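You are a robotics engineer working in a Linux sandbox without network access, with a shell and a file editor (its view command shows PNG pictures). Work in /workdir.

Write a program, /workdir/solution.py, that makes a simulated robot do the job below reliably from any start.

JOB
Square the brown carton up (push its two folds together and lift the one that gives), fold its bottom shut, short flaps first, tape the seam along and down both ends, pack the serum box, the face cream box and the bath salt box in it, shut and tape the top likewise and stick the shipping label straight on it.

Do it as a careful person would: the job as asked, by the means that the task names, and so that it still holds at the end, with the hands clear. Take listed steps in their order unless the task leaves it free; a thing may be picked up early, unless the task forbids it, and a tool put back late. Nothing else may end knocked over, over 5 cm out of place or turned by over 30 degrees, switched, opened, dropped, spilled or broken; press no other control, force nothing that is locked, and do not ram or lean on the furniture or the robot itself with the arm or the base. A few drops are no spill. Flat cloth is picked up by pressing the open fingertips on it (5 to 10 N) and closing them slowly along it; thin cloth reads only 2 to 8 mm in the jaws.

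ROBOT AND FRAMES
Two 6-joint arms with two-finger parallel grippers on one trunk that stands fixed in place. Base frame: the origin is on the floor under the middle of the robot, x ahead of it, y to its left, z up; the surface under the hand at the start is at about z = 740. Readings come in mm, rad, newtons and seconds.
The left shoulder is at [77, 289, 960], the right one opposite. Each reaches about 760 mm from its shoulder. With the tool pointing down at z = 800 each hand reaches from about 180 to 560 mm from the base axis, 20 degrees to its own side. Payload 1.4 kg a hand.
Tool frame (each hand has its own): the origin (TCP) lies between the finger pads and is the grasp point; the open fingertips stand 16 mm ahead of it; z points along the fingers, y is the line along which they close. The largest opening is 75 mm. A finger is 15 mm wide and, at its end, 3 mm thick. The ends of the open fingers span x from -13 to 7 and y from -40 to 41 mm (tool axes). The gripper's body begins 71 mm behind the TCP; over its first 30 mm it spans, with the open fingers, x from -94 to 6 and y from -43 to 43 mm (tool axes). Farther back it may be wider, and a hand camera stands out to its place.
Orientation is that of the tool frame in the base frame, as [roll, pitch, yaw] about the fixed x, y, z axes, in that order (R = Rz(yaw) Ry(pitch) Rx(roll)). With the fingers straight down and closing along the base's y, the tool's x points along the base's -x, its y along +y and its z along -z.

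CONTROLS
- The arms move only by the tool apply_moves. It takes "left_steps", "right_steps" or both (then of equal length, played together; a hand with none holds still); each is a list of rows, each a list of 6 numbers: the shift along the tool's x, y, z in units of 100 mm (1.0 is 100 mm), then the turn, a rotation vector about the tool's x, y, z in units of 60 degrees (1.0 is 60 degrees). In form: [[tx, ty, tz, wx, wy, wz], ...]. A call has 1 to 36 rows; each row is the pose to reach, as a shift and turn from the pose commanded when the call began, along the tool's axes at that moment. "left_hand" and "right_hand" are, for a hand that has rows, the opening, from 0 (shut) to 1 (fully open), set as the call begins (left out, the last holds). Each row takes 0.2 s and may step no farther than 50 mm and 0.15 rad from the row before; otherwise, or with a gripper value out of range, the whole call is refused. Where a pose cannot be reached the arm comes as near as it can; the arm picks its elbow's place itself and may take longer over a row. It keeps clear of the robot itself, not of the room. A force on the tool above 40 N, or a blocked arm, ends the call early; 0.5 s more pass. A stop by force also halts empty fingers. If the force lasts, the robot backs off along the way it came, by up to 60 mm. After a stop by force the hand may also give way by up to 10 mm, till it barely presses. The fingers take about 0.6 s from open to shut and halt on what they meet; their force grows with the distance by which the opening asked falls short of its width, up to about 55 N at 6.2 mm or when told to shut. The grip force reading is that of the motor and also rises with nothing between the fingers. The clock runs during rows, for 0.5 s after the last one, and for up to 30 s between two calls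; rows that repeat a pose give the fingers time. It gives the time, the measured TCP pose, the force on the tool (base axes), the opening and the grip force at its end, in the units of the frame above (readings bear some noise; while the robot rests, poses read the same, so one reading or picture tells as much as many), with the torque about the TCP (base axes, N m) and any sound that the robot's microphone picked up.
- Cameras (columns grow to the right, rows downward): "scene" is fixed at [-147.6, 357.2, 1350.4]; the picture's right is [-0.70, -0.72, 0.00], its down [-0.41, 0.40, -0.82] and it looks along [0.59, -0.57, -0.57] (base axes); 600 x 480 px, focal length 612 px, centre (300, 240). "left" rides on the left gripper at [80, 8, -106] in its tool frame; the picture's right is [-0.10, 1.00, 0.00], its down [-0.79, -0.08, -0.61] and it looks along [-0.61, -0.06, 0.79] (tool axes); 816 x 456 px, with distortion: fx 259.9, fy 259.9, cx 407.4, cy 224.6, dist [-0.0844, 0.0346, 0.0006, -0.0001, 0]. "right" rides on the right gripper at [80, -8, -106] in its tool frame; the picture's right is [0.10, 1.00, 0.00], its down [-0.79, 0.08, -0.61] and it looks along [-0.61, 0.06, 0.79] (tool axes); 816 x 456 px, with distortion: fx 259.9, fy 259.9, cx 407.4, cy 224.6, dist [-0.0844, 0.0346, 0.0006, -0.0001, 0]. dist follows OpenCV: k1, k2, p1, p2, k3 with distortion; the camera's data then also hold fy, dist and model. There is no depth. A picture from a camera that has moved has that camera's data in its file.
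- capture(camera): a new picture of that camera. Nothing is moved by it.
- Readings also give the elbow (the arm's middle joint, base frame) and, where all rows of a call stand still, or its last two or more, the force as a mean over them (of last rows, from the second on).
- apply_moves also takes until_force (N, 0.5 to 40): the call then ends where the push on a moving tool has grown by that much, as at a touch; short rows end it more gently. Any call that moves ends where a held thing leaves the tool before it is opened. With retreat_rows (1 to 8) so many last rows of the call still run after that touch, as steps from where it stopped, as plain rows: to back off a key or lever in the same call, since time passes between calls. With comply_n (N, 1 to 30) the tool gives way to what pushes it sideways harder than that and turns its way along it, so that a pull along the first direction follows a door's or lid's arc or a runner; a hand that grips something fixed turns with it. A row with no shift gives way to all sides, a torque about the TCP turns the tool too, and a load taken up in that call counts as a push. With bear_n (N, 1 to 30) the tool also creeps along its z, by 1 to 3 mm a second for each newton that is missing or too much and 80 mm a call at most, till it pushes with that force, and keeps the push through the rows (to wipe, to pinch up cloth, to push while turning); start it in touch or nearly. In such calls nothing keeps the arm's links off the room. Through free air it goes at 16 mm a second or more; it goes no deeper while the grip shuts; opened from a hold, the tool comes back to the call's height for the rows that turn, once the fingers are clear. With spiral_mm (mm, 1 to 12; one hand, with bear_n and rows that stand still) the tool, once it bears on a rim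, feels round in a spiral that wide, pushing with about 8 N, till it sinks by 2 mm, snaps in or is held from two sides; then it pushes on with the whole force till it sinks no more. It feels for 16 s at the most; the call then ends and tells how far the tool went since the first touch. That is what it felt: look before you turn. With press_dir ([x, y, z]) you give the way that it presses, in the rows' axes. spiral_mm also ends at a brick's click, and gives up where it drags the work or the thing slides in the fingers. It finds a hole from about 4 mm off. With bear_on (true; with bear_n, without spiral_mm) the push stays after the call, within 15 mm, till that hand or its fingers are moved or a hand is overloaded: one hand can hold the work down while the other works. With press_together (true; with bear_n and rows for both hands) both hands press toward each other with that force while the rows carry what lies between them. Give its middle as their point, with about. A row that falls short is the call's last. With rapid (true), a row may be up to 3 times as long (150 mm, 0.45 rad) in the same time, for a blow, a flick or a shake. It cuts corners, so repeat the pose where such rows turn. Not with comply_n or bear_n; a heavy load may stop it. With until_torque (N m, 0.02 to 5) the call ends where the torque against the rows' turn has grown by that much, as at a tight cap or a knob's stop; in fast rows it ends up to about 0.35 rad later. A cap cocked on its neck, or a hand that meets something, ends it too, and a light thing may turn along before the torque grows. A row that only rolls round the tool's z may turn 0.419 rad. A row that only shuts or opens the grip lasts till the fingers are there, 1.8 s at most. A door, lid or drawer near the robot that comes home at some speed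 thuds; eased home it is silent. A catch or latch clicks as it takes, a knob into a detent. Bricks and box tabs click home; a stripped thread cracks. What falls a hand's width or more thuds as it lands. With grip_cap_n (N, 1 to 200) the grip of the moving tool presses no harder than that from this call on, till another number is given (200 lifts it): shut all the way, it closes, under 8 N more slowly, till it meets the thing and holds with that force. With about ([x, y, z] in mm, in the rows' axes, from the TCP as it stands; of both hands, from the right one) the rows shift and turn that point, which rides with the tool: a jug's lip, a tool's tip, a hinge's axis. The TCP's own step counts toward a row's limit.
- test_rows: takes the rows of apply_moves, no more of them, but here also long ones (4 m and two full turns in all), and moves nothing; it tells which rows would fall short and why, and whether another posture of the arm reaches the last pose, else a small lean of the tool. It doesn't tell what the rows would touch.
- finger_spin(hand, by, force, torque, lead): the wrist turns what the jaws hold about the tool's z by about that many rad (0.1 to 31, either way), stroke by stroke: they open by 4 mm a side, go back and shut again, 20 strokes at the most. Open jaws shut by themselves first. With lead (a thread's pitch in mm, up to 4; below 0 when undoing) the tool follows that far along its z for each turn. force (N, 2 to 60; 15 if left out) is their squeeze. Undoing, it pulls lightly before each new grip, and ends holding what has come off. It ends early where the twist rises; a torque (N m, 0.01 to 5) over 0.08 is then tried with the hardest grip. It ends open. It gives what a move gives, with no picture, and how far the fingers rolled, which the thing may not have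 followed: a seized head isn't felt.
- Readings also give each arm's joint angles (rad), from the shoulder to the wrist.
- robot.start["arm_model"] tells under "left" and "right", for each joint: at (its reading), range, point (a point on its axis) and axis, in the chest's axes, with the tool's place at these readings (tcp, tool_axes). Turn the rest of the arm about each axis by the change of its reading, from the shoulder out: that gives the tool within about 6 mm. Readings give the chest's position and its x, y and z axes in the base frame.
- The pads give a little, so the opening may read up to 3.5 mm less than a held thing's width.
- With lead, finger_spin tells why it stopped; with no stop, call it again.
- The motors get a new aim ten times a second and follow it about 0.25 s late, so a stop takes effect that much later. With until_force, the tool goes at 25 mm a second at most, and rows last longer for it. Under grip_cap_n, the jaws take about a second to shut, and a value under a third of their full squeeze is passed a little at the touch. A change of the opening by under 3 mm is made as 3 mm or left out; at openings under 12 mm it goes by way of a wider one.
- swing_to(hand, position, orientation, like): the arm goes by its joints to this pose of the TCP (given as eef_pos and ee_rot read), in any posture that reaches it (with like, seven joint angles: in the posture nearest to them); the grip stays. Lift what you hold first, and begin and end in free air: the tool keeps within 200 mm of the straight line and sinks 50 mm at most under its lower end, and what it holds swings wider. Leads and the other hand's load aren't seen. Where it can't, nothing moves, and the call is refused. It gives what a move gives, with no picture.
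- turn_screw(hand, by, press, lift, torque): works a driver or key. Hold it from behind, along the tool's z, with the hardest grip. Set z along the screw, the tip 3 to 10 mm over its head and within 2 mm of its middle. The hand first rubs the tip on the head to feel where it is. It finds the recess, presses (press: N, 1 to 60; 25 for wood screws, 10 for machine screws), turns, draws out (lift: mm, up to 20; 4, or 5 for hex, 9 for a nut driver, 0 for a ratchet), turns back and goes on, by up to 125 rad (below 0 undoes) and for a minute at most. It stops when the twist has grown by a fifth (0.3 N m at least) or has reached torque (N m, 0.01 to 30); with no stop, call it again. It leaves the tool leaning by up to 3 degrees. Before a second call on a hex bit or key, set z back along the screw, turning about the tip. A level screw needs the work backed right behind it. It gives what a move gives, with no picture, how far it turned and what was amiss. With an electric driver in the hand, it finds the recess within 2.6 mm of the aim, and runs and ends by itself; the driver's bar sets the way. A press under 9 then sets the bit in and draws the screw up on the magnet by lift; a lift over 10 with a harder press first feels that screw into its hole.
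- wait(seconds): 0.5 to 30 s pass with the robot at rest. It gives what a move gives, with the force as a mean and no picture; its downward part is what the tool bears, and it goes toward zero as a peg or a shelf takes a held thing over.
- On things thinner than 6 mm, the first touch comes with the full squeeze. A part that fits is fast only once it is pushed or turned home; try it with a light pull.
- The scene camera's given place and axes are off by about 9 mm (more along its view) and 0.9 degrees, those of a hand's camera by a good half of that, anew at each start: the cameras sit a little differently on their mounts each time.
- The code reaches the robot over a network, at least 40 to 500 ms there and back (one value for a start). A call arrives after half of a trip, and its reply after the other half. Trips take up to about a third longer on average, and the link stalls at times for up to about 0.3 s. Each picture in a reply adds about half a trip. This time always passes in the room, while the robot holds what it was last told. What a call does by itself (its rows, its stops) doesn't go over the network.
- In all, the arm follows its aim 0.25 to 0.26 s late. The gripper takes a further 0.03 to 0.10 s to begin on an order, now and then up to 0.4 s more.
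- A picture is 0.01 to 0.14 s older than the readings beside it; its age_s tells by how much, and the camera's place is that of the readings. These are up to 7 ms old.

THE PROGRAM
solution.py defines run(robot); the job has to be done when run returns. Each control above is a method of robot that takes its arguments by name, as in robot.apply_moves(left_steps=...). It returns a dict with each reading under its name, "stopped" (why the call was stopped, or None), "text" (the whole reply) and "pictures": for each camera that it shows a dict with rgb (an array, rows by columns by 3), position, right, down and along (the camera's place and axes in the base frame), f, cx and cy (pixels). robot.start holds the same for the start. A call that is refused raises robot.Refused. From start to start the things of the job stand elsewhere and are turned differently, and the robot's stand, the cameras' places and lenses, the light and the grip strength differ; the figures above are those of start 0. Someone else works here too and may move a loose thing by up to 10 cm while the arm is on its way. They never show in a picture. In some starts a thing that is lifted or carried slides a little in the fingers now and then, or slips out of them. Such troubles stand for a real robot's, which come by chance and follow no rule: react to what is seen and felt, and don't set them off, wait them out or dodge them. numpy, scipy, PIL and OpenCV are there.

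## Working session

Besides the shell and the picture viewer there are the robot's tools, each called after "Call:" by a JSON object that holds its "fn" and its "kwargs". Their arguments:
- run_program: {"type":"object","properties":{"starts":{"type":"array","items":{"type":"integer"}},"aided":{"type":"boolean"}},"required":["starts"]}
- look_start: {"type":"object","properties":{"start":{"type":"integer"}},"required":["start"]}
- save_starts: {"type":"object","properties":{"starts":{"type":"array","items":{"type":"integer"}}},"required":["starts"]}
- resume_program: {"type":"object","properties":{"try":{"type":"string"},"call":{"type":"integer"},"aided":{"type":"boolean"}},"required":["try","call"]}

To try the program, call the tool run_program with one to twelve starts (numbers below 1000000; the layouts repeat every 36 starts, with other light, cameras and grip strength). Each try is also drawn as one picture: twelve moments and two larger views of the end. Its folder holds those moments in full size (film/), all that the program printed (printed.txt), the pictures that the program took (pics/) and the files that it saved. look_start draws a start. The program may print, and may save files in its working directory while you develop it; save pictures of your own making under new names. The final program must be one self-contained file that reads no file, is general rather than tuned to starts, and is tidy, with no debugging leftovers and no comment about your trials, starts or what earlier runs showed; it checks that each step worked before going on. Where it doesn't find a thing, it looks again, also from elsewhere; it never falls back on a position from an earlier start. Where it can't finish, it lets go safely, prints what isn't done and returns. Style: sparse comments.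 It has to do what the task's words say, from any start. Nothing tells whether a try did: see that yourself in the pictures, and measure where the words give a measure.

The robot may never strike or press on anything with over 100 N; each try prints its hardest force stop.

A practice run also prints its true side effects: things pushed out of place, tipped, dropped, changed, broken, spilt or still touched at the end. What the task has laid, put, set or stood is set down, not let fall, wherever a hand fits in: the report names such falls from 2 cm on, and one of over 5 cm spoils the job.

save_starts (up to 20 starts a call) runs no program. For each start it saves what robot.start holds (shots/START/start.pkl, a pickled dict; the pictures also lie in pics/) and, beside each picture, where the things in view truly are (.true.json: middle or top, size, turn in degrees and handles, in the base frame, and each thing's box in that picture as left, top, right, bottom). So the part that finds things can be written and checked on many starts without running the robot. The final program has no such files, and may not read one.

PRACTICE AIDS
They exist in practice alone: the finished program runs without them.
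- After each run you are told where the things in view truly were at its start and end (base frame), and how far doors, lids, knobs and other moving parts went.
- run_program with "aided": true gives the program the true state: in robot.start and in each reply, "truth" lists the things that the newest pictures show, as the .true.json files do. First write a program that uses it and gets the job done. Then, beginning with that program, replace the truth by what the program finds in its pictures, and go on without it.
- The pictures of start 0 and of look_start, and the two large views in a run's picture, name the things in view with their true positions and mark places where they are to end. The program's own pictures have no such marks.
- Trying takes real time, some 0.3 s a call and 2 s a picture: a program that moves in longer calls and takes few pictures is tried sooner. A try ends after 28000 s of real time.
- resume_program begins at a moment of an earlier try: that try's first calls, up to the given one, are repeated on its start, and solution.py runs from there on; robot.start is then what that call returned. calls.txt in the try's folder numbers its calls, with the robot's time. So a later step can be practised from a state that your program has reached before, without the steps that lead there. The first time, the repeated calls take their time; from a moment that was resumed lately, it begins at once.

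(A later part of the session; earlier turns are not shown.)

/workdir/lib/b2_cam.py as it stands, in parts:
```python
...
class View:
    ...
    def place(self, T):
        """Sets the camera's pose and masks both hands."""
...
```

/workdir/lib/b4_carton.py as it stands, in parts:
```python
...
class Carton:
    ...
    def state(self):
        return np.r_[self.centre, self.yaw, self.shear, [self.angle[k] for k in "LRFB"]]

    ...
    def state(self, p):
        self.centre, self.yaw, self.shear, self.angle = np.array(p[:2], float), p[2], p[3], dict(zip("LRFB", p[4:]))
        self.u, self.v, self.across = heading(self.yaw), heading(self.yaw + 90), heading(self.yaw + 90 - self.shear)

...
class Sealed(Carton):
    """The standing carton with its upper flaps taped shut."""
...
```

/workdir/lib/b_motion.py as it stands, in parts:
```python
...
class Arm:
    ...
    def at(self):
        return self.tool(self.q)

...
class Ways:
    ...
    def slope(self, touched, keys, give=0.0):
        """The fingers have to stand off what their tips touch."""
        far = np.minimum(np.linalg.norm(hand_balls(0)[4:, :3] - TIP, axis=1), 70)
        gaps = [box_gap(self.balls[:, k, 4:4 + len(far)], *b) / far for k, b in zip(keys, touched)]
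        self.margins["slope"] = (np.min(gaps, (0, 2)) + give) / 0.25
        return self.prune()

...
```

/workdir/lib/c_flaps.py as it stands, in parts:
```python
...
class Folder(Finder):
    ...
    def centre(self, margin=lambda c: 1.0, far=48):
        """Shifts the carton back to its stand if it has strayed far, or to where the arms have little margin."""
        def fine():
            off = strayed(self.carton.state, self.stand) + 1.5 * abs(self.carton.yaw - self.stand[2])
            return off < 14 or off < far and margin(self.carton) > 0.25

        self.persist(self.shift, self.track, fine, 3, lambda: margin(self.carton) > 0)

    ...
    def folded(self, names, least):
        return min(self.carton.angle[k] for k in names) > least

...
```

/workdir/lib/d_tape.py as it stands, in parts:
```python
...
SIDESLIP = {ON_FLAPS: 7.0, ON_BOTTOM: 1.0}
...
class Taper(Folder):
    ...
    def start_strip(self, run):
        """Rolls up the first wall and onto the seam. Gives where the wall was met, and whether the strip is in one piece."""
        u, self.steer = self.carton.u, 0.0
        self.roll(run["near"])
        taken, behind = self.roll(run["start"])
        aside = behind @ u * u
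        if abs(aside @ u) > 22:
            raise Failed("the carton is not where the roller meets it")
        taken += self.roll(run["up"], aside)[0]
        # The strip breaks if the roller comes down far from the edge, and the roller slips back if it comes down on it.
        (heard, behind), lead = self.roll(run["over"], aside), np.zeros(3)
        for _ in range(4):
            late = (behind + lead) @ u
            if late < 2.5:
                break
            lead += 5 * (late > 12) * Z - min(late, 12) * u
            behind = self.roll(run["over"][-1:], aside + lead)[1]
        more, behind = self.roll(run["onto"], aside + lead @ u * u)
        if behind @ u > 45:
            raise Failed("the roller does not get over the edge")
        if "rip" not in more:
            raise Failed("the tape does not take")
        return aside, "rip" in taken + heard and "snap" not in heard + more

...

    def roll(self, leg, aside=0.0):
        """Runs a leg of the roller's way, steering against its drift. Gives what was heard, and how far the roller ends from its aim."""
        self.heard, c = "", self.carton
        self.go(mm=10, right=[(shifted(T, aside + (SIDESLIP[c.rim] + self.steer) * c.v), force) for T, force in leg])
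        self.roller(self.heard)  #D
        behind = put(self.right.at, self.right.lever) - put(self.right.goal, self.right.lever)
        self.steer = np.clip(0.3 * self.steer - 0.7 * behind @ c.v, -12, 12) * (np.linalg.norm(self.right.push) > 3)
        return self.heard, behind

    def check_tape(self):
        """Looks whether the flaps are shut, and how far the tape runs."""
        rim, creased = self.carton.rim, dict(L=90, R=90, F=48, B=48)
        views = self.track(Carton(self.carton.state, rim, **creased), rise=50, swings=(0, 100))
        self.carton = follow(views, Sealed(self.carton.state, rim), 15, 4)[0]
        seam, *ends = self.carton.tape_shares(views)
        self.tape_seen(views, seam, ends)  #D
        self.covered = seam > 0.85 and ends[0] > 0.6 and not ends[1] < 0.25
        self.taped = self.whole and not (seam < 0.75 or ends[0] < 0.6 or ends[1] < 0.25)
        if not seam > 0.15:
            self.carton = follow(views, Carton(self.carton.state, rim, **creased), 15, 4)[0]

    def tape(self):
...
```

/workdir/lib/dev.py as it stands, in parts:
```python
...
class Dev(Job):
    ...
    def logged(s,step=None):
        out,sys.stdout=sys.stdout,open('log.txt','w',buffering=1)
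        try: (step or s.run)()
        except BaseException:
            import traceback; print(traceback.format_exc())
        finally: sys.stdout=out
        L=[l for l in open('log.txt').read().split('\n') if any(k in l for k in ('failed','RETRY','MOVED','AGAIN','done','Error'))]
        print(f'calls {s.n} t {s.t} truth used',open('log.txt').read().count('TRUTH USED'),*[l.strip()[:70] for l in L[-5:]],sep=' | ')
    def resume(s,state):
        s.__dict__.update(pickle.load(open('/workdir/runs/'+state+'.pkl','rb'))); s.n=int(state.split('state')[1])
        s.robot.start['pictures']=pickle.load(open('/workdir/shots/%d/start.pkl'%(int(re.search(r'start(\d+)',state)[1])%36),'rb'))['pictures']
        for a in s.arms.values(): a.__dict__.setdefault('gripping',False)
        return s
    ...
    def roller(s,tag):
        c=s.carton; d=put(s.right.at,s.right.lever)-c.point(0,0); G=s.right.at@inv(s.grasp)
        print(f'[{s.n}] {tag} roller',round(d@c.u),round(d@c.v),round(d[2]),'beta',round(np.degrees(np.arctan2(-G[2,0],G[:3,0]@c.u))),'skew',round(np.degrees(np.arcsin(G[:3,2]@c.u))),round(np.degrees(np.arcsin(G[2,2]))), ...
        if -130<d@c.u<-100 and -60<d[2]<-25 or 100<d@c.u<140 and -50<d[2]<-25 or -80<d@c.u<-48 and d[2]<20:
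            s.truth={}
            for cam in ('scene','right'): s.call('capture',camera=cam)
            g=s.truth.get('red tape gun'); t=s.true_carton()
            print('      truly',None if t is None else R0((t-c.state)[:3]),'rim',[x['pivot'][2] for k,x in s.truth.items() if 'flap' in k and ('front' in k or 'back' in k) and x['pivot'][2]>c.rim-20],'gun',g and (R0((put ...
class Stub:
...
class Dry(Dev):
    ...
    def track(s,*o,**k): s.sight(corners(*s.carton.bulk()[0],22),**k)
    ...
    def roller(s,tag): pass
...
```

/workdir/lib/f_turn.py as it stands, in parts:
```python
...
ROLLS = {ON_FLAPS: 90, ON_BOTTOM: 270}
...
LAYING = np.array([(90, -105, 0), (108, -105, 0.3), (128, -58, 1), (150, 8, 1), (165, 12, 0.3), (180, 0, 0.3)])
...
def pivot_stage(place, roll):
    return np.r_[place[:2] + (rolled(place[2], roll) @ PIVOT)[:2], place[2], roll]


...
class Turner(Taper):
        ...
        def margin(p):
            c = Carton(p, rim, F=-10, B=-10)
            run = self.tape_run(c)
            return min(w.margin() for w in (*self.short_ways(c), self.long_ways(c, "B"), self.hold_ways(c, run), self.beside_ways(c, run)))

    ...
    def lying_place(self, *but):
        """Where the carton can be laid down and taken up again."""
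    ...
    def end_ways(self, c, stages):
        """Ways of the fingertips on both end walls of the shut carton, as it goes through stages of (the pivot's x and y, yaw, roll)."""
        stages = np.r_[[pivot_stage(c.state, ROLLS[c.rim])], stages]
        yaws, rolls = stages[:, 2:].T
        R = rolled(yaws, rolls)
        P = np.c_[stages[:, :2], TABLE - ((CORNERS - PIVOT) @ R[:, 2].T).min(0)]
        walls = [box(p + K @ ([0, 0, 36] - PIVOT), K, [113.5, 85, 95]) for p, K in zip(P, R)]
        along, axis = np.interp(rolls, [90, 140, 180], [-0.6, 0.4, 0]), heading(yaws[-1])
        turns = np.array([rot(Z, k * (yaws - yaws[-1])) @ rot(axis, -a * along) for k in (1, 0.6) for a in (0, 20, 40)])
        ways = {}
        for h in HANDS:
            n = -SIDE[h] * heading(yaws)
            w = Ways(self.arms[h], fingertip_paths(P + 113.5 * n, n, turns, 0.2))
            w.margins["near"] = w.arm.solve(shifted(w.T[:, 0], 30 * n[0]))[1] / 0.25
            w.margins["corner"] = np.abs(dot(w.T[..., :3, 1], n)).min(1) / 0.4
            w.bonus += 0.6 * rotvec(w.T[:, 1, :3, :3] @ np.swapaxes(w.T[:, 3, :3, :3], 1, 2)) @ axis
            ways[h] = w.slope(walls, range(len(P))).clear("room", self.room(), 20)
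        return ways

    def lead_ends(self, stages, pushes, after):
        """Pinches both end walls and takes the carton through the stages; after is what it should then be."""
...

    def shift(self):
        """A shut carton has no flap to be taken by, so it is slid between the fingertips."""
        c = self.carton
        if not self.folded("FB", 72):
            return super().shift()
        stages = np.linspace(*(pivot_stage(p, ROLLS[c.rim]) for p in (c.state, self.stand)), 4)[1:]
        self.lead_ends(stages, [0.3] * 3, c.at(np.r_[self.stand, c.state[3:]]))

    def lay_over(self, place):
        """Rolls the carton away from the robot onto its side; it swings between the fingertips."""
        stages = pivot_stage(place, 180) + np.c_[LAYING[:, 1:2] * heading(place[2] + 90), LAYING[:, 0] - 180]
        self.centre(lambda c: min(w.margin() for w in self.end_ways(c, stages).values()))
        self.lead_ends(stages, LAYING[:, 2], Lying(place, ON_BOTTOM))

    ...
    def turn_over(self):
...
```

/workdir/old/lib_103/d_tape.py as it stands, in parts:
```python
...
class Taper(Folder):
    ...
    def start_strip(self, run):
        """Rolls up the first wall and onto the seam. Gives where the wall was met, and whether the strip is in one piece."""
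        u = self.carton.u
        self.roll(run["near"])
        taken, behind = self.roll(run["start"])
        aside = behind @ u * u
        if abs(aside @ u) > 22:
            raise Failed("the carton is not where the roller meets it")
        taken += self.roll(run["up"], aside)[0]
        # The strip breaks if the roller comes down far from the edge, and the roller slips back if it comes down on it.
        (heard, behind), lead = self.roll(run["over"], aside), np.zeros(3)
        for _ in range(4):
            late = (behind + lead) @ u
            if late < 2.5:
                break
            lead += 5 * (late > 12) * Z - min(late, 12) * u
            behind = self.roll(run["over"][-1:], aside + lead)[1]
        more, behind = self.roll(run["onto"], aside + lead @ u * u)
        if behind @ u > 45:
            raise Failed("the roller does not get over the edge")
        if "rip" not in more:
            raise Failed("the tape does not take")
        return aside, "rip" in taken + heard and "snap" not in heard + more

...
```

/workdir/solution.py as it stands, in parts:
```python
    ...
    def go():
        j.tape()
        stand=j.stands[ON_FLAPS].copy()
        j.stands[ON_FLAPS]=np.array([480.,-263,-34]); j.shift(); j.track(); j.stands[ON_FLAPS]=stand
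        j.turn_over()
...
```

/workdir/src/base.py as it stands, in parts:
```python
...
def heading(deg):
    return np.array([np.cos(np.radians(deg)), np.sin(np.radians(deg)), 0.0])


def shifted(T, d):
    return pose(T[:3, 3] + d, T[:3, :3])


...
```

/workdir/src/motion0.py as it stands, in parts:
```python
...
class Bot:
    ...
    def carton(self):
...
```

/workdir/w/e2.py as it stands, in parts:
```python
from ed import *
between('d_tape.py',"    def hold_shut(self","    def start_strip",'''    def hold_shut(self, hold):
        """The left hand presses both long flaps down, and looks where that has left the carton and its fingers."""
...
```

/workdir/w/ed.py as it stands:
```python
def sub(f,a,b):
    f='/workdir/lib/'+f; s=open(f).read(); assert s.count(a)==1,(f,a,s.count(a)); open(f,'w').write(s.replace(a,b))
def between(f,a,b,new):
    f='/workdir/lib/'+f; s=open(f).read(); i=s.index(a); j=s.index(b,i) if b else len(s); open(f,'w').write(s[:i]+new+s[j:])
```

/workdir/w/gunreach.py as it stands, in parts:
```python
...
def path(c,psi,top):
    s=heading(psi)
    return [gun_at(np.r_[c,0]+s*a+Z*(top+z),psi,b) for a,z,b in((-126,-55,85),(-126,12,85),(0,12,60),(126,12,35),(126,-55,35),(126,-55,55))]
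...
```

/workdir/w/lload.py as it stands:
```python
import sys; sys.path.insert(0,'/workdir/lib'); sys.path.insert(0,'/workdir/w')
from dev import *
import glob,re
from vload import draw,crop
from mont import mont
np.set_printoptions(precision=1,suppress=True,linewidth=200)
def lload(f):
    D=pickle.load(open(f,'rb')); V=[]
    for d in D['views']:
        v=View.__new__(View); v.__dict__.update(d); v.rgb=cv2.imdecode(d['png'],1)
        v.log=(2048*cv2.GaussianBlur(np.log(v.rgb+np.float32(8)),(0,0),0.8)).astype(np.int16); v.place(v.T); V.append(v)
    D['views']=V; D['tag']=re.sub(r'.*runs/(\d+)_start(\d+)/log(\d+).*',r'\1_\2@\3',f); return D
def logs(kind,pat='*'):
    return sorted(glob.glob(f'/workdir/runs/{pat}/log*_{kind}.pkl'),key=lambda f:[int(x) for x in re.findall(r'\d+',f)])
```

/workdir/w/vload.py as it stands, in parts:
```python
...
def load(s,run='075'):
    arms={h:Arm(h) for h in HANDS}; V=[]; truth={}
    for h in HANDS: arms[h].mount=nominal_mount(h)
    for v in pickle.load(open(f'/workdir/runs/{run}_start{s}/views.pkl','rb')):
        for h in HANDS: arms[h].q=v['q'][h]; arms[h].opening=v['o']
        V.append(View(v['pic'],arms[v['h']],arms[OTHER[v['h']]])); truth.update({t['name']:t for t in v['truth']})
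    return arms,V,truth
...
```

Call:
{"fn": "resume_program", "kwargs": {"try": "103_start76", "call": 143, "aided": true}}

```text
start 76: the program ran to its end; ended at 404 s after 44 calls; force stops 0; side effects: none; picture: runs/105_start76/film.png
truly, at the start (base frame, mm): brown carton middle [407.0, -317.0, 742.0], turned -90.0 degrees; serum box middle [255.0, -20.0, 759.0], turned -150.0 degrees; brown carton inside top [362.0, -317.0, 818.0], turned -90.0 degrees; face cream box middle [351.0, 81.0, 760.0], turned -93.0 degrees; bath salt box middle [383.0, -69.0, 756.0], turned -45.0 degrees; shipping label middle [523.0, -61.0, 815.0], turned -92.0 degrees; brown carton left bottom flap middle [322.0, -282.0, 748.0], turned to 0.0 degrees (shut 90.0, open 0.0); brown carton front bottom flap middle [318.0, -317.0, 742.0], turned to 0.0 degrees (shut 90.0, open 0.0); brown carton left wall middle [407.0, -282.0, 748.0], turned to 2.0 degrees (shut 90.0, open 0.0); brown carton back bottom flap middle [319.0, -467.0, 751.0], turned to 0.0 degrees (shut 90.0, open 0.0); brown carton left top flap middle [492.0, -282.0, 748.0], turned to 0.0 degrees (shut 90.0, open 0.0); brown carton back wall middle [407.0, -467.0, 751.0], turned to 178.0 degrees (shut 90.0, open 0.0); brown carton front top flap middle [496.0, -317.0, 742.0], turned to 0.0 degrees (shut 90.0, open 0.0); brown carton right bottom flap middle [323.0, -502.0, 744.0], turned to -0.0 degrees (shut 90.0, open 0.0); brown carton right wall middle [408.0, -502.0, 744.0], turned to 2.0 degrees (shut 90.0, open 0.0); brown carton back top flap middle [496.0, -467.0, 751.0], turned to 0.0 degrees (shut 90.0, open 0.0)
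truly, at the end (base frame, mm): brown carton middle [411.0, -303.0, 866.0], turned -42.0 degrees; serum box middle [255.0, -20.0, 759.0], turned -150.0 degrees; brown carton inside top [463.0, -246.0, 911.0], turned -42.0 degrees; face cream box middle [351.0, 81.0, 760.0], turned -93.0 degrees; bath salt box middle [381.0, -34.0, 756.0], turned -89.0 degrees; shipping label middle [523.0, -61.0, 815.0], turned -92.0 degrees; brown carton left bottom flap middle [409.0, -199.0, 911.0], turned to 92.7 degrees (shut 90.0, open 0.0); brown carton back bottom flap middle [493.0, -221.0, 917.0], turned to 90.4 degrees (shut 90.0, open 0.0); brown carton right wall middle [548.0, -323.0, 866.0], turned to 87.5 degrees (shut 90.0, open 0.0); brown carton right bottom flap middle [521.0, -296.0, 910.0], turned to 94.4 degrees (shut 90.0, open 0.0); brown carton front bottom flap middle [437.0, -274.0, 917.0], turned to 90.4 degrees (shut 90.0, open 0.0); brown carton left wall middle [382.0, -173.0, 866.0], turned to 87.5 degrees (shut 90.0, open 0.0); brown carton back wall middle [519.0, -193.0, 866.0], turned to 92.5 degrees (shut 90.0, open 0.0); brown carton right top flap middle [548.0, -323.0, 782.0], turned to 0.0 degrees (shut 90.0, open 0.0); carton leaflet middle [749.0, -361.0, 873.0], turned -90.0 degrees; brown carton front top flap middle [412.0, -302.0, 778.0], turned to 0.6 degrees (shut 90.0, open 0.0)
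truly, parts that move: brown carton left bottom flap turns from 90 (shut) to 0 (open) degrees: 0 at the start, 0 to 92.7 on the way, 92.7 at the end; brown carton front bottom flap turns from 90 (shut) to 0 (open) degrees: 0 at the start, 0 to 90.4 on the way, 90.4 at the end; brown carton left wall turns from 90 (shut) to 0 (open) degrees: 2 at the start, 2 to 87.5 on the way, 87.5 at the end; brown carton back bottom flap turns from 90 (shut) to 0 (open) degrees: 0 at the start, 0 to 90.4 on the way, 90.4 at the end; brown carton left top flap turns from 90 (shut) to 0 (open) degrees: 0 at the start, 0 to 0 on the way, -0 at the end; brown carton back wall turns from 90 (shut) to 0 (open) degrees: 178 at the start, 92.5 to 178 on the way, 92.5 at the end; brown carton front top flap turns from 90 (shut) to 0 (open) degrees: 0 at the start, 0 to 0.7 on the way, 0.6 at the end; brown carton right bottom flap turns from 90 (shut) to 0 (open) degrees: -0 at the start, -0 to 94.4 on the way, 94.4 at the end
calls 187 t 404.3 truth used | 0
```

```bash
cd /workdir; d=$(ls -d runs/105*); grep -vE "spot gun|gun gripped|othe" $d/log.txt | cut -c1-170 | head -90
```

```text
    way left l:reac1.3,trun9.4,arm5.4,gun4.4,room4.8
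    way left l:reac1.1,trun16.2,slop1.3,arm2.6,gun0.9,room3.5
[150] confirm [0, -1, 0] 0.68 62 true [-3, -2, 0]
[151] t=343.8 halfway | l p=[380,-187,950] e=[-5,0,1]/1 W=[1,-1,-8] o=75.0 | r p=[272,-749,842] e=[2,0,0]/1 W=[-1,0,0] o=21.8
[152] t=345.0 held | l p=[384,-185,933] e=[-2,2,0]/1 W=[2,-3,-13] o=41.5 | r p=[272,-749,842] e=[2,0,0]/1 W=[-1,0,0] o=21.8
[154] HELD lateral above [-1, -1] seen [-4, -10] 0.68 34 true [-2, -4]
    straddle 4.5
[156]  roller 163 7 -70 beta 84 skew 0 0 F [0, 0, 0]
[157]  roller 124 9 -68 beta 85 skew 0 0 F [-5, -1, 1]
[158] heard: rip roller 125 9 -40 beta 85 skew 0 0 F [-5, 0, 1]
      truly [3, 2, 1] rim [917.0, 917.0] gun ([-1, -1, 35], 91, [863.0, 1183.0])
[161] heard: rip roller 106 7 19 beta 85 skew 0 0 F [0, 0, 0]
[162] heard: rip, rip roller 47 3 11 beta 88 skew -1 1 F [-1, 0, -8]
[166] t=368.2 beside | l p=[456,-171,926] e=[2,2,-5]/1 W=[-1,1,-13] o=0.0 | r p=[504,-299,1127] e=[0,-3,-2]/1 W=[0,1,-8] o=21.8
[167] heard: rip roller 8 5 11 beta 78 skew -1 0 F [0, 0, -8]
[168] heard: rip roller -28 4 11 beta 68 skew -1 1 F [0, 1, -8]
[169] heard: rip roller -62 4 9 beta 54 skew -1 1 F [0, 0, -8]
      truly [3, 2, 1] rim [917.0, 917.0] gun ([-3, 1, 33], 89, [913.0, 1233.0])
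[172] heard: rip roller -137 14 -14 beta 37 skew 0 0 F [0, 0, 1]
[173] heard: rip roller -120 2 -39 beta 36 skew -1 1 F [3, -1, 1]
      truly [3, 1, 1] rim [917.0, 917.0] gun ([-6, -3, 27], 89, [863.0, 1142.0])
[176] heard: rip roller -119 8 -77 beta 37 skew 0 0 F [6, 1, -1]
[177]  roller -167 12 25 beta 60 skew 0 0 F [-1, -1, 1]
   # 179  heard: snap
[187] t=404.3 track Sealed [455, -255, -43, 0, 90, 90, 90, 90] err [4, 0, 1, -2, -3, -4, 0, 0] 0.59 148 1
[187] TAPE [1.0, 1.0, 1.0]
    way left l:reac2.0,trun1.3,near2.5,corn1.3,slop1.7,room5.8
    way right r:reac0.8,trun16.2,near1.9,corn2.3,slop-0.1,room3.3
Traceback (most recent call last):
  File "/workdir/lib/dev.py", line 15, in logged
    try: (step or s.run)()
         ~~~~~~~~~~~~~~~^^
  File "solution.py", line 8, in go
    j.stands[ON_FLAPS]=np.array([480.,-263,-34]); j.shift(); j.track(); j.stands[ON_FLAPS]=stand
                                                  ~~~~~~~^^
  File "/workdir/lib/f_turn.py", line 143, in shift
    self.lead_ends(stages, [0.3] * 3, c.at(np.r_[self.stand, c.state[3:]]))
    ~~~~~~~~~~~~~~^^^^^^^^^^^^^^^^^^^^^^^^^^^^^^^^^^^^^^^^^^^^^^^^^^^^^^^^^
  File "/workdir/lib/f_turn.py", line 124, in lead_ends
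    paths = {h: w.best() for h, w in self.end_ways(self.carton, stages).items()}
                ~~~~~~^^
  File "/workdir/lib/b_motion.py", line 148, in best
    raise Failed("the hand cannot get there")
b_motion.Failed: the hand cannot get there
```

```bash
cd /workdir/w; python - <<'E'
from ed import *
sub('f_turn.py',"ways[h] = w.slope(walls, range(len(P)))","ways[h] = w.slope(walls, range(len(P)), 0.0 if np.ptp(rolls) else 0.15)")
between('d_tape.py','    def roll(self','    def check_tape','''    def roll(self, leg, aside=0.0):
        """Runs a leg of the roller's way, steering against its drift under load. Gives what was heard, and how far the roller ends from its aim."""
        self.heard, c, load = "", self.carton, np.linalg.norm(self.right.push)
        steer = lambda force: self.steer * min(np.linalg.norm(force) / load, 1) if load > 3 else 0.0
        self.go(mm=10, right=[(shifted(T, aside + (SIDESLIP[c.rim] + steer(force)) * c.v), force) for T, force in leg])
        self.roller(self.heard)  #D
        behind = put(self.right.at, self.right.lever) - put(self.right.goal, self.right.lever)
        self.steer = np.clip(0.3 * steer(leg[-1][1]) - 0.7 * behind @ c.v, -12, 12)
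        return self.heard, behind

''')
sub('d_tape.py',"u, self.steer = self.carton.u, 0.0","u = self.carton.u")
E
cat > t_slide.py <<'E'
from lload import *
j=Dev(Stub()).resume('105_start76/state187'); place=j.lying_place()
stages = pivot_stage(place, 180) + np.c_[LAYING[:, 1:2] * heading(place[2] + 90), LAYING[:, 0] - 180]
for yaw in (-25,-34,-45,-60):
  for x in (430,460,480,500):
    o=''
    for y in (-290,-260,-230,-200):
        c=Sealed([x,y,yaw],ON_FLAPS)
        s=np.linspace(*(pivot_stage(p, 90) for p in (c.state, j.stand)), 4)[1:]
        o+=' | %4.1f %4.1f'%tuple(min(w.margin() for w in j.end_ways(c,k).values()) for k in (s,stages))
    print(yaw,x,o)
E
time python t_slide.py
```

```text
    lying [480.0, -300.0, -90.0] 1.2
-25 430  | -0.2 -1.2 |  0.4 -0.3 |  0.4 -0.2 |  0.7  0.3
-25 460  | -1.1 -1.2 | -0.4 -0.7 |  0.1 -0.3 |  0.4 -0.1
-25 480  | -1.8 -2.6 | -1.3 -1.4 | -0.5 -0.6 | -0.4 -0.3
-25 500  | -2.5 -2.1 | -2.1 -1.7 | -1.6 -1.1 | -0.9 -0.6
-34 430  |  0.6 -0.1 |  0.9  0.1 |  1.0  0.5 |  1.2  0.6
-34 460  |  0.4 -0.3 |  0.8 -0.2 |  0.9  0.4 |  1.1  0.5
-34 480  | -0.5 -0.7 |  0.6 -0.3 |  0.9 -0.1 |  0.9  0.4
-34 500  | -0.8 -0.8 | -0.0 -0.5 |  0.6 -0.2 |  0.9 -0.1
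-45 430  |  1.1  0.6 |  1.3  0.8 |  1.3  0.8 |  1.3  1.2
-45 460  |  1.0  0.6 |  1.3  0.8 |  1.3  0.8 |  1.3  0.9
-45 480  |  1.0  0.4 |  1.2  0.7 |  1.3  0.8 |  1.3  1.0
-45 500  |  0.9  0.3 |  1.1  0.6 |  1.2  0.7 |  1.3  0.8
-60 430  |  1.3  1.1 |  1.3  1.2 |  1.3  1.3 |  1.3  1.3
-60 460  |  1.3  1.1 |  1.3  1.2 |  1.3  1.2 |  1.3  1.3
-60 480  |  1.3  1.1 |  1.3  1.2 |  1.3  1.2 |  1.3  1.3
-60 500  |  1.3  1.1 |  1.3  1.1 |  1.3  1.2 |  1.3  1.3
real	0m33.641s
user	0m32.155s
sys	0m1.592s
```

```bash
cd /workdir/w; python - <<'E'
from ed import *
between('f_turn.py','    def shift(self)','    def lay_over','''    def sliding(self, c):
        return np.linspace(*(pivot_stage(p, ROLLS[c.rim]) for p in (c.state, self.stand)), 4)[1:]

    def shift(self):
        """A shut carton has no flap to be taken by, so it is slid between the fingertips."""
        c = self.carton
        if not self.folded("FB", 72):
            return super().shift()
        self.lead_ends(self.sliding(c), [0.3] * 3, c.at(np.r_[self.stand, c.state[3:]]))

    def end_margin(self, c, stages):
        return min(w.margin() for w in self.end_ways(c, stages).values())

    def tape_margin(self, c):
        """Taping turns the carton a little, and to turn it over the hands must then still reach its ends."""
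        after = Sealed(c.state[:3] + 5 * Z, c.rim)
        return min(super().tape_margin(c), self.end_margin(after, self.sliding(after)) if c.rim == ON_FLAPS else 1.0)

''')
sub('f_turn.py',"self.centre(lambda c: min(w.margin() for w in self.end_ways(c, stages).values()))","self.centre(lambda c: self.end_margin(c, stages))")
E
cat > ../solution.py <<'E'
import sys; sys.path.insert(0,'/workdir/lib')
from dev import *
def run(robot):
    j=Dev(robot).resume('103_start76/state143')
    def go():
        j.tape()
        stand=j.stands[ON_FLAPS].copy()
        j.stands[ON_FLAPS]=np.array([474.,-260,-35]); j.shift(); j.track(); j.stands[ON_FLAPS]=stand
        j.turn_over()
    j.logged(go)
E
```

```text
(no output)
```

Call:
{"fn": "resume_program", "kwargs": {"try": "103_start76", "call": 143, "aided": true}}

```text
start 76: the program ran to its end; ended at 513 s after 107 calls; force stops 0; side effects: none; picture: runs/106_start76/film.png
truly, at the start (base frame, mm): brown carton middle [407.0, -317.0, 742.0], turned -90.0 degrees; serum box middle [255.0, -20.0, 759.0], turned -150.0 degrees; brown carton inside top [362.0, -317.0, 818.0], turned -90.0 degrees; face cream box middle [351.0, 81.0, 760.0], turned -93.0 degrees; bath salt box middle [383.0, -69.0, 756.0], turned -45.0 degrees; shipping label middle [523.0, -61.0, 815.0], turned -92.0 degrees; brown carton left bottom flap middle [322.0, -282.0, 748.0], turned to 0.0 degrees (shut 90.0, open 0.0); brown carton front bottom flap middle [318.0, -317.0, 742.0], turned to 0.0 degrees (shut 90.0, open 0.0); brown carton left wall middle [407.0, -282.0, 748.0], turned to 2.0 degrees (shut 90.0, open 0.0); brown carton back bottom flap middle [319.0, -467.0, 751.0], turned to 0.0 degrees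 (shut 90.0, open 0.0); brown carton left top flap middle [492.0, -282.0, 748.0], turned to 0.0 degrees (shut 90.0, open 0.0); brown carton back wall middle [407.0, -467.0, 751.0], turned to 178.0 degrees (shut 90.0, open 0.0); brown carton front top flap middle [496.0, -317.0, 742.0], turned to 0.0 degrees (shut 90.0, open 0.0); brown carton right bottom flap middle [323.0, -502.0, 744.0], turned to -0.0 degrees (shut 90.0, open 0.0); brown carton right wall middle [408.0, -502.0, 744.0], turned to 2.0 degrees (shut 90.0, open 0.0); brown carton back top flap middle [496.0, -467.0, 751.0], turned to 0.0 degrees (shut 90.0, open 0.0)
truly, at the end (base frame, mm): brown carton middle [513.0, -221.0, 792.0], turned -47.0 degrees; serum box middle [255.0, -20.0, 759.0], turned -150.0 degrees; brown carton inside top [457.0, -274.0, 748.0], turned -47.0 degrees; face cream box middle [351.0, 81.0, 760.0], turned -93.0 degrees; bath salt box middle [381.0, -34.0, 756.0], turned -89.0 degrees; shipping label middle [524.0, -62.0, 815.0], turned -92.0 degrees; brown carton left top flap middle [382.0, -194.0, 877.0], turned to -0.0 degrees (shut 90.0, open 0.0); brown carton front top flap middle [512.0, -221.0, 881.0], turned to 0.7 degrees (shut 90.0, open 0.0); brown carton back top flap middle [405.0, -330.0, 881.0], turned to 1.2 degrees (shut 90.0, open 0.0); brown carton left wall middle [382.0, -194.0, 792.0], turned to 87.6 degrees (shut 90.0, open 0.0); brown carton right top flap middle [535.0, -357.0, 877.0], turned to 0.0 degrees (shut 90.0, open 0.0); brown carton back wall middle [405.0, -331.0, 792.0], turned to 92.4 degrees (shut 90.0, open 0.0); brown carton left bottom flap middle [409.0, -221.0, 746.0], turned to 90.2 degrees (shut 90.0, open 0.0); brown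 carton front bottom flap middle [485.0, -247.0, 742.0], turned to 90.3 degrees (shut 90.0, open 0.0); label feeder middle [550.0, -63.0, 777.0], turned -92.0 degrees; brown carton right wall middle [535.0, -357.0, 792.0], turned to 87.6 degrees (shut 90.0, open 0.0)
truly, parts that move: brown carton left bottom flap turns from 90 (shut) to 0 (open) degrees: 0 at the start, 0 to 92.7 on the way, 90.2 at the end; brown carton front bottom flap turns from 90 (shut) to 0 (open) degrees: 0 at the start, 0 to 90.4 on the way, 90.3 at the end; brown carton left wall turns from 90 (shut) to 0 (open) degrees: 2 at the start, 2 to 87.6 on the way, 87.6 at the end; brown carton back bottom flap turns from 90 (shut) to 0 (open) degrees: 0 at the start, 0 to 90.4 on the way, 90.3 at the end; brown carton left top flap turns from 90 (shut) to 0 (open) degrees: 0 at the start, 0 to 0 on the way, -0 at the end; brown carton back wall turns from 90 (shut) to 0 (open) degrees: 178 at the start, 92.4 to 178 on the way, 92.4 at the end; brown carton front top flap turns from 90 (shut) to 0 (open) degrees: 0 at the start, -8.4 to 8.5 on the way, 0.7 at the end; brown carton right bottom flap turns from 90 (shut) to 0 (open) degrees: -0 at the start, -0 to 94.4 on the way, 91.4 at the end
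calls 250 t 512.4 truth used | 0
```

```bash
cd /workdir; d=$(ls -d runs/106*); grep -vE "spot gun|gun gripped|othe" $d/log.txt | cut -c1-170 | head -90
```

```text
    way left l:reac1.3,trun9.4,arm5.4,gun4.4,room4.8
    way left l:reac1.1,trun16.2,slop1.3,arm2.6,gun0.9,room3.5
[150] confirm [0, -1, 1] 0.64 62 true [-3, -2, 0]
[151] t=343.6 halfway | l p=[382,-187,949] e=[-3,1,0]/1 W=[0,-1,-7] o=75.0 | r p=[272,-749,842] e=[1,0,0]/1 W=[0,0,0] o=21.8
[152] t=344.8 held | l p=[384,-185,931] e=[-1,3,-2]/1 W=[2,-3,-13] o=41.5 | r p=[272,-749,842] e=[2,-1,0]/0 W=[0,0,0] o=21.8
[154] HELD lateral above [-3, 2] seen [-8, -10] 0.47 33 true [-3, -5]
    straddle 8.8
[156]  roller 161 6 -71 beta 85 skew 0 0 F [0, 0, 0]
[157]  roller 120 9 -67 beta 86 skew 0 0 F [-5, 0, 1]
[158] heard: rip roller 120 8 -39 beta 85 skew 0 0 F [-5, 0, 1]
      truly [1, 6, 0] rim [917.0, 917.0] gun ([-2, 0, 35], 91, [865.0, 1184.0])
[161] heard: rip roller 101 9 17 beta 85 skew 0 0 F [0, 0, 0]
[162] heard: rip, rip roller 39 3 11 beta 88 skew 0 0 F [-1, 0, -8]
[166] t=367.6 beside | l p=[456,-176,925] e=[2,2,-6]/1 W=[-1,1,-13] o=0.0 | r p=[502,-300,1125] e=[-1,-2,-4]/1 W=[-1,0,-8] o=21.8
[167] heard: rip roller 6 4 11 beta 78 skew -1 1 F [0, 0, -7]
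[168] heard: rip roller -33 4 11 beta 68 skew -1 1 F [0, 1, -8]
[169] heard: rip, rip roller -67 4 9 beta 54 skew -1 1 F [0, 0, -8]
      truly [1, 6, 0] rim [917.0, 917.0] gun ([-3, 0, 33], 89, [913.0, 1234.0])
[172] heard: rip roller -141 7 -14 beta 37 skew 0 0 F [0, 0, 0]
[173] heard: rip roller -124 2 -36 beta 36 skew -1 1 F [4, 0, 0]
      truly [2, 6, 0] rim [917.0, 917.0] gun ([-6, -3, 28], 90, [866.0, 1145.0])
[176] heard: rip roller -124 9 -77 beta 37 skew 0 0 F [5, 1, 0]
   # 177  heard: snap
[177] heard: snap roller -170 11 26 beta 60 skew 0 0 F [-1, -2, 2]
[188] t=405.3 track Sealed [456, -254, -42, 0, 90, 90, 90, 90] err [3, 1, 1, -2, -3, -4, 0, 0] 0.57 148 1
[188] TAPE [1.0, 1.0, 1.0]
    way left l:reac2.1,trun3.4,near2.4,corn1.5,slop1.5,room5.8
    way right r:reac1.1,trun16.2,near1.8,corn2.3,slop0.6,room3.7
[191] confirm [-2, -1, -1] 0.48 97 true [-3, -1, -1]
[193] t=411.8 pinch | l p=[328,-204,872] e=[1,1,1]/0 W=[4,-4,-1] o=0.0 | r p=[504,-379,868] e=[-1,2,-3]/1 W=[-4,2,1] o=0.0
[194] t=413.1 lying | l p=[341,-225,870] e=[0,2,-1]/1 W=[4,-3,-1] o=0.0 | r p=[536,-381,867] e=[-2,-1,-3]/1 W=[-3,3,0] o=0.0
[198] t=418.4 track Sealed [473, -266, -36, 0, 90, 90, 90, 90] err [2, -1, 0, -2, -3, -4, 0, 0] 0.47 148 1
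    lying [480.0, -300.0, -90.0] 1.2
    way left l:reac2.1,trun3.3,near2.0,corn1.5,slop1.5,room5.8
    way right r:reac1.9,trun16.2,near1.3,corn2.4,slop0.7,room3.4
[201] confirm [0, -1, 0] 0.54 92 true [-2, 1, 0]
[203] t=425.3 pinch | l p=[342,-231,874] e=[1,-1,3]/0 W=[4,-3,-1] o=0.0 | r p=[532,-385,864] e=[1,3,-3]/0 W=[-7,2,1] o=0.0
[204] t=426.7 lying | l p=[327,-202,869] e=[1,-3,-2]/0 W=[2,-2,2] o=0.0 | r p=[491,-384,863] e=[-1,-1,-4]/0 W=[-4,4,0] o=0.0
[208] t=434.2 track Sealed [451, -258, -44, 0, 90, 90, 90, 90] err [1, 0, 0, -2, -3, -4, 0, 0] 0.72 148 1
    way left l:reac1.4,trun2.5,near4.1,corn1.2,slop1.8,room3.1
    way right r:reac1.6,trun9.5,near0.9,corn1.2,slop0.8,room3.3
[211] confirm [-2, 0, -1] 0.59 70 true [-1, 0, 0]
[213] t=441.2 pinch | l p=[322,-207,866] e=[-1,-2,-2]/0 W=[3,-3,0] o=0.0 | r p=[496,-389,863] e=[0,1,-3]/1 W=[-4,3,0] o=0.0
[214] t=447.0 lying | l p=[470,-172,869] e=[-4,-1,-8]/1 W=[0,-3,1] o=0.0 | r p=[465,-424,876] e=[-1,4,-3]/1 W=[-1,4,1] o=0.0
[218] t=452.1 track Sealed [526, -298, -87, 0, 90, 90, 90, 90] err [2, 0, 0, -2, -2, -4, 0, 0] 0.68 133 2
    way left l:reac1.4,trun4.0,near1.3,corn1.6,slop1.5,room3.4
    way right r:reac1.5,trun10.1,near1.8,corn1.5,slop1.3,room3.8
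[221] confirm [0, 1, 0] 0.52 81 true [-2, 0, 0]
[223] t=458.4 pinch | l p=[461,-176,872] e=[-1,-2,1]/0 W=[1,-6,0] o=0.0 | r p=[468,-422,865] e=[-1,4,-2]/1 W=[-1,4,0] o=0.0
[224] t=461.2 lying | l p=[323,-204,871] e=[-1,-2,0]/0 W=[4,-3,0] o=0.0 | r p=[494,-387,865] e=[-1,0,-3]/1 W=[-3,3,0] o=0.0
[228] t=467.0 track Sealed [450, -260, -44, 0, 90, 90, 90, 90] err [2, 0, 0, -2, -2, -4, 0, 0] 0.57 148 1
    way left l:reac1.4,trun2.4,near4.1,corn1.2,slop1.8,room3.1
    way right r:reac1.6,trun9.5,near0.9,corn1.2,slop0.8,room3.3
[231] confirm [0, 1, -1] 0.57 70 true [-2, 0, 0]
[233] t=473.9 pinch | l p=[322,-208,868] e=[0,0,-1]/0 W=[3,-3,0] o=0.0 | r p=[496,-390,862] e=[1,2,-4]/1 W=[-5,2,1] o=0.0
[234] t=479.6 lying | l p=[470,-193,908] e=[-4,-21,32]/8 W=[0,-1,-2] o=0.0 | r p=[473,-407,908] e=[7,21,29]/9 W=[-2,-1,-6] o=0.0
[238] t=484.7 track Lying [434, -240, -92, -1, 3, -2, 0, -4] err [3, 0, 0, 1, 3, -2, -2, -5] 0.46 120 4
    way right r:reac0.8,trun0.9,room4.3
[240] confirm [-3, -2, 0] 0.71 42 true [-3, 0, 0]
[242] t=495.6 gripped | l p=[298,379,978] e=[-2,-1,-2]/1 W=[0,0,2] o=0.0 | r p=[353,-236,956] e=[19,1,30]/8 W=[1,1,-5] o=4.2
[244] t=502.7 touches | l p=[298,378,978] e=[-2,-2,-2]/1 W=[0,0,2] o=0.0 | r p=[485,-251,931] e=[5,-1,1]/1 W=[0,0,0] o=2.8
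[245] t=504.3 stands | l p=[298,378,978] e=[-2,-2,-2]/1 W=[0,0,2] o=0.0 | r p=[502,-234,901] e=[1,-3,1]/1 W=[0,1,-3] o=2.9
[250] t=512.4 track Carton [446, -281, -49, -4, 2, -1, 1, 2] err [2, 2, -1, -1, 2, -1, -1, 1] 0.6 130 1
```

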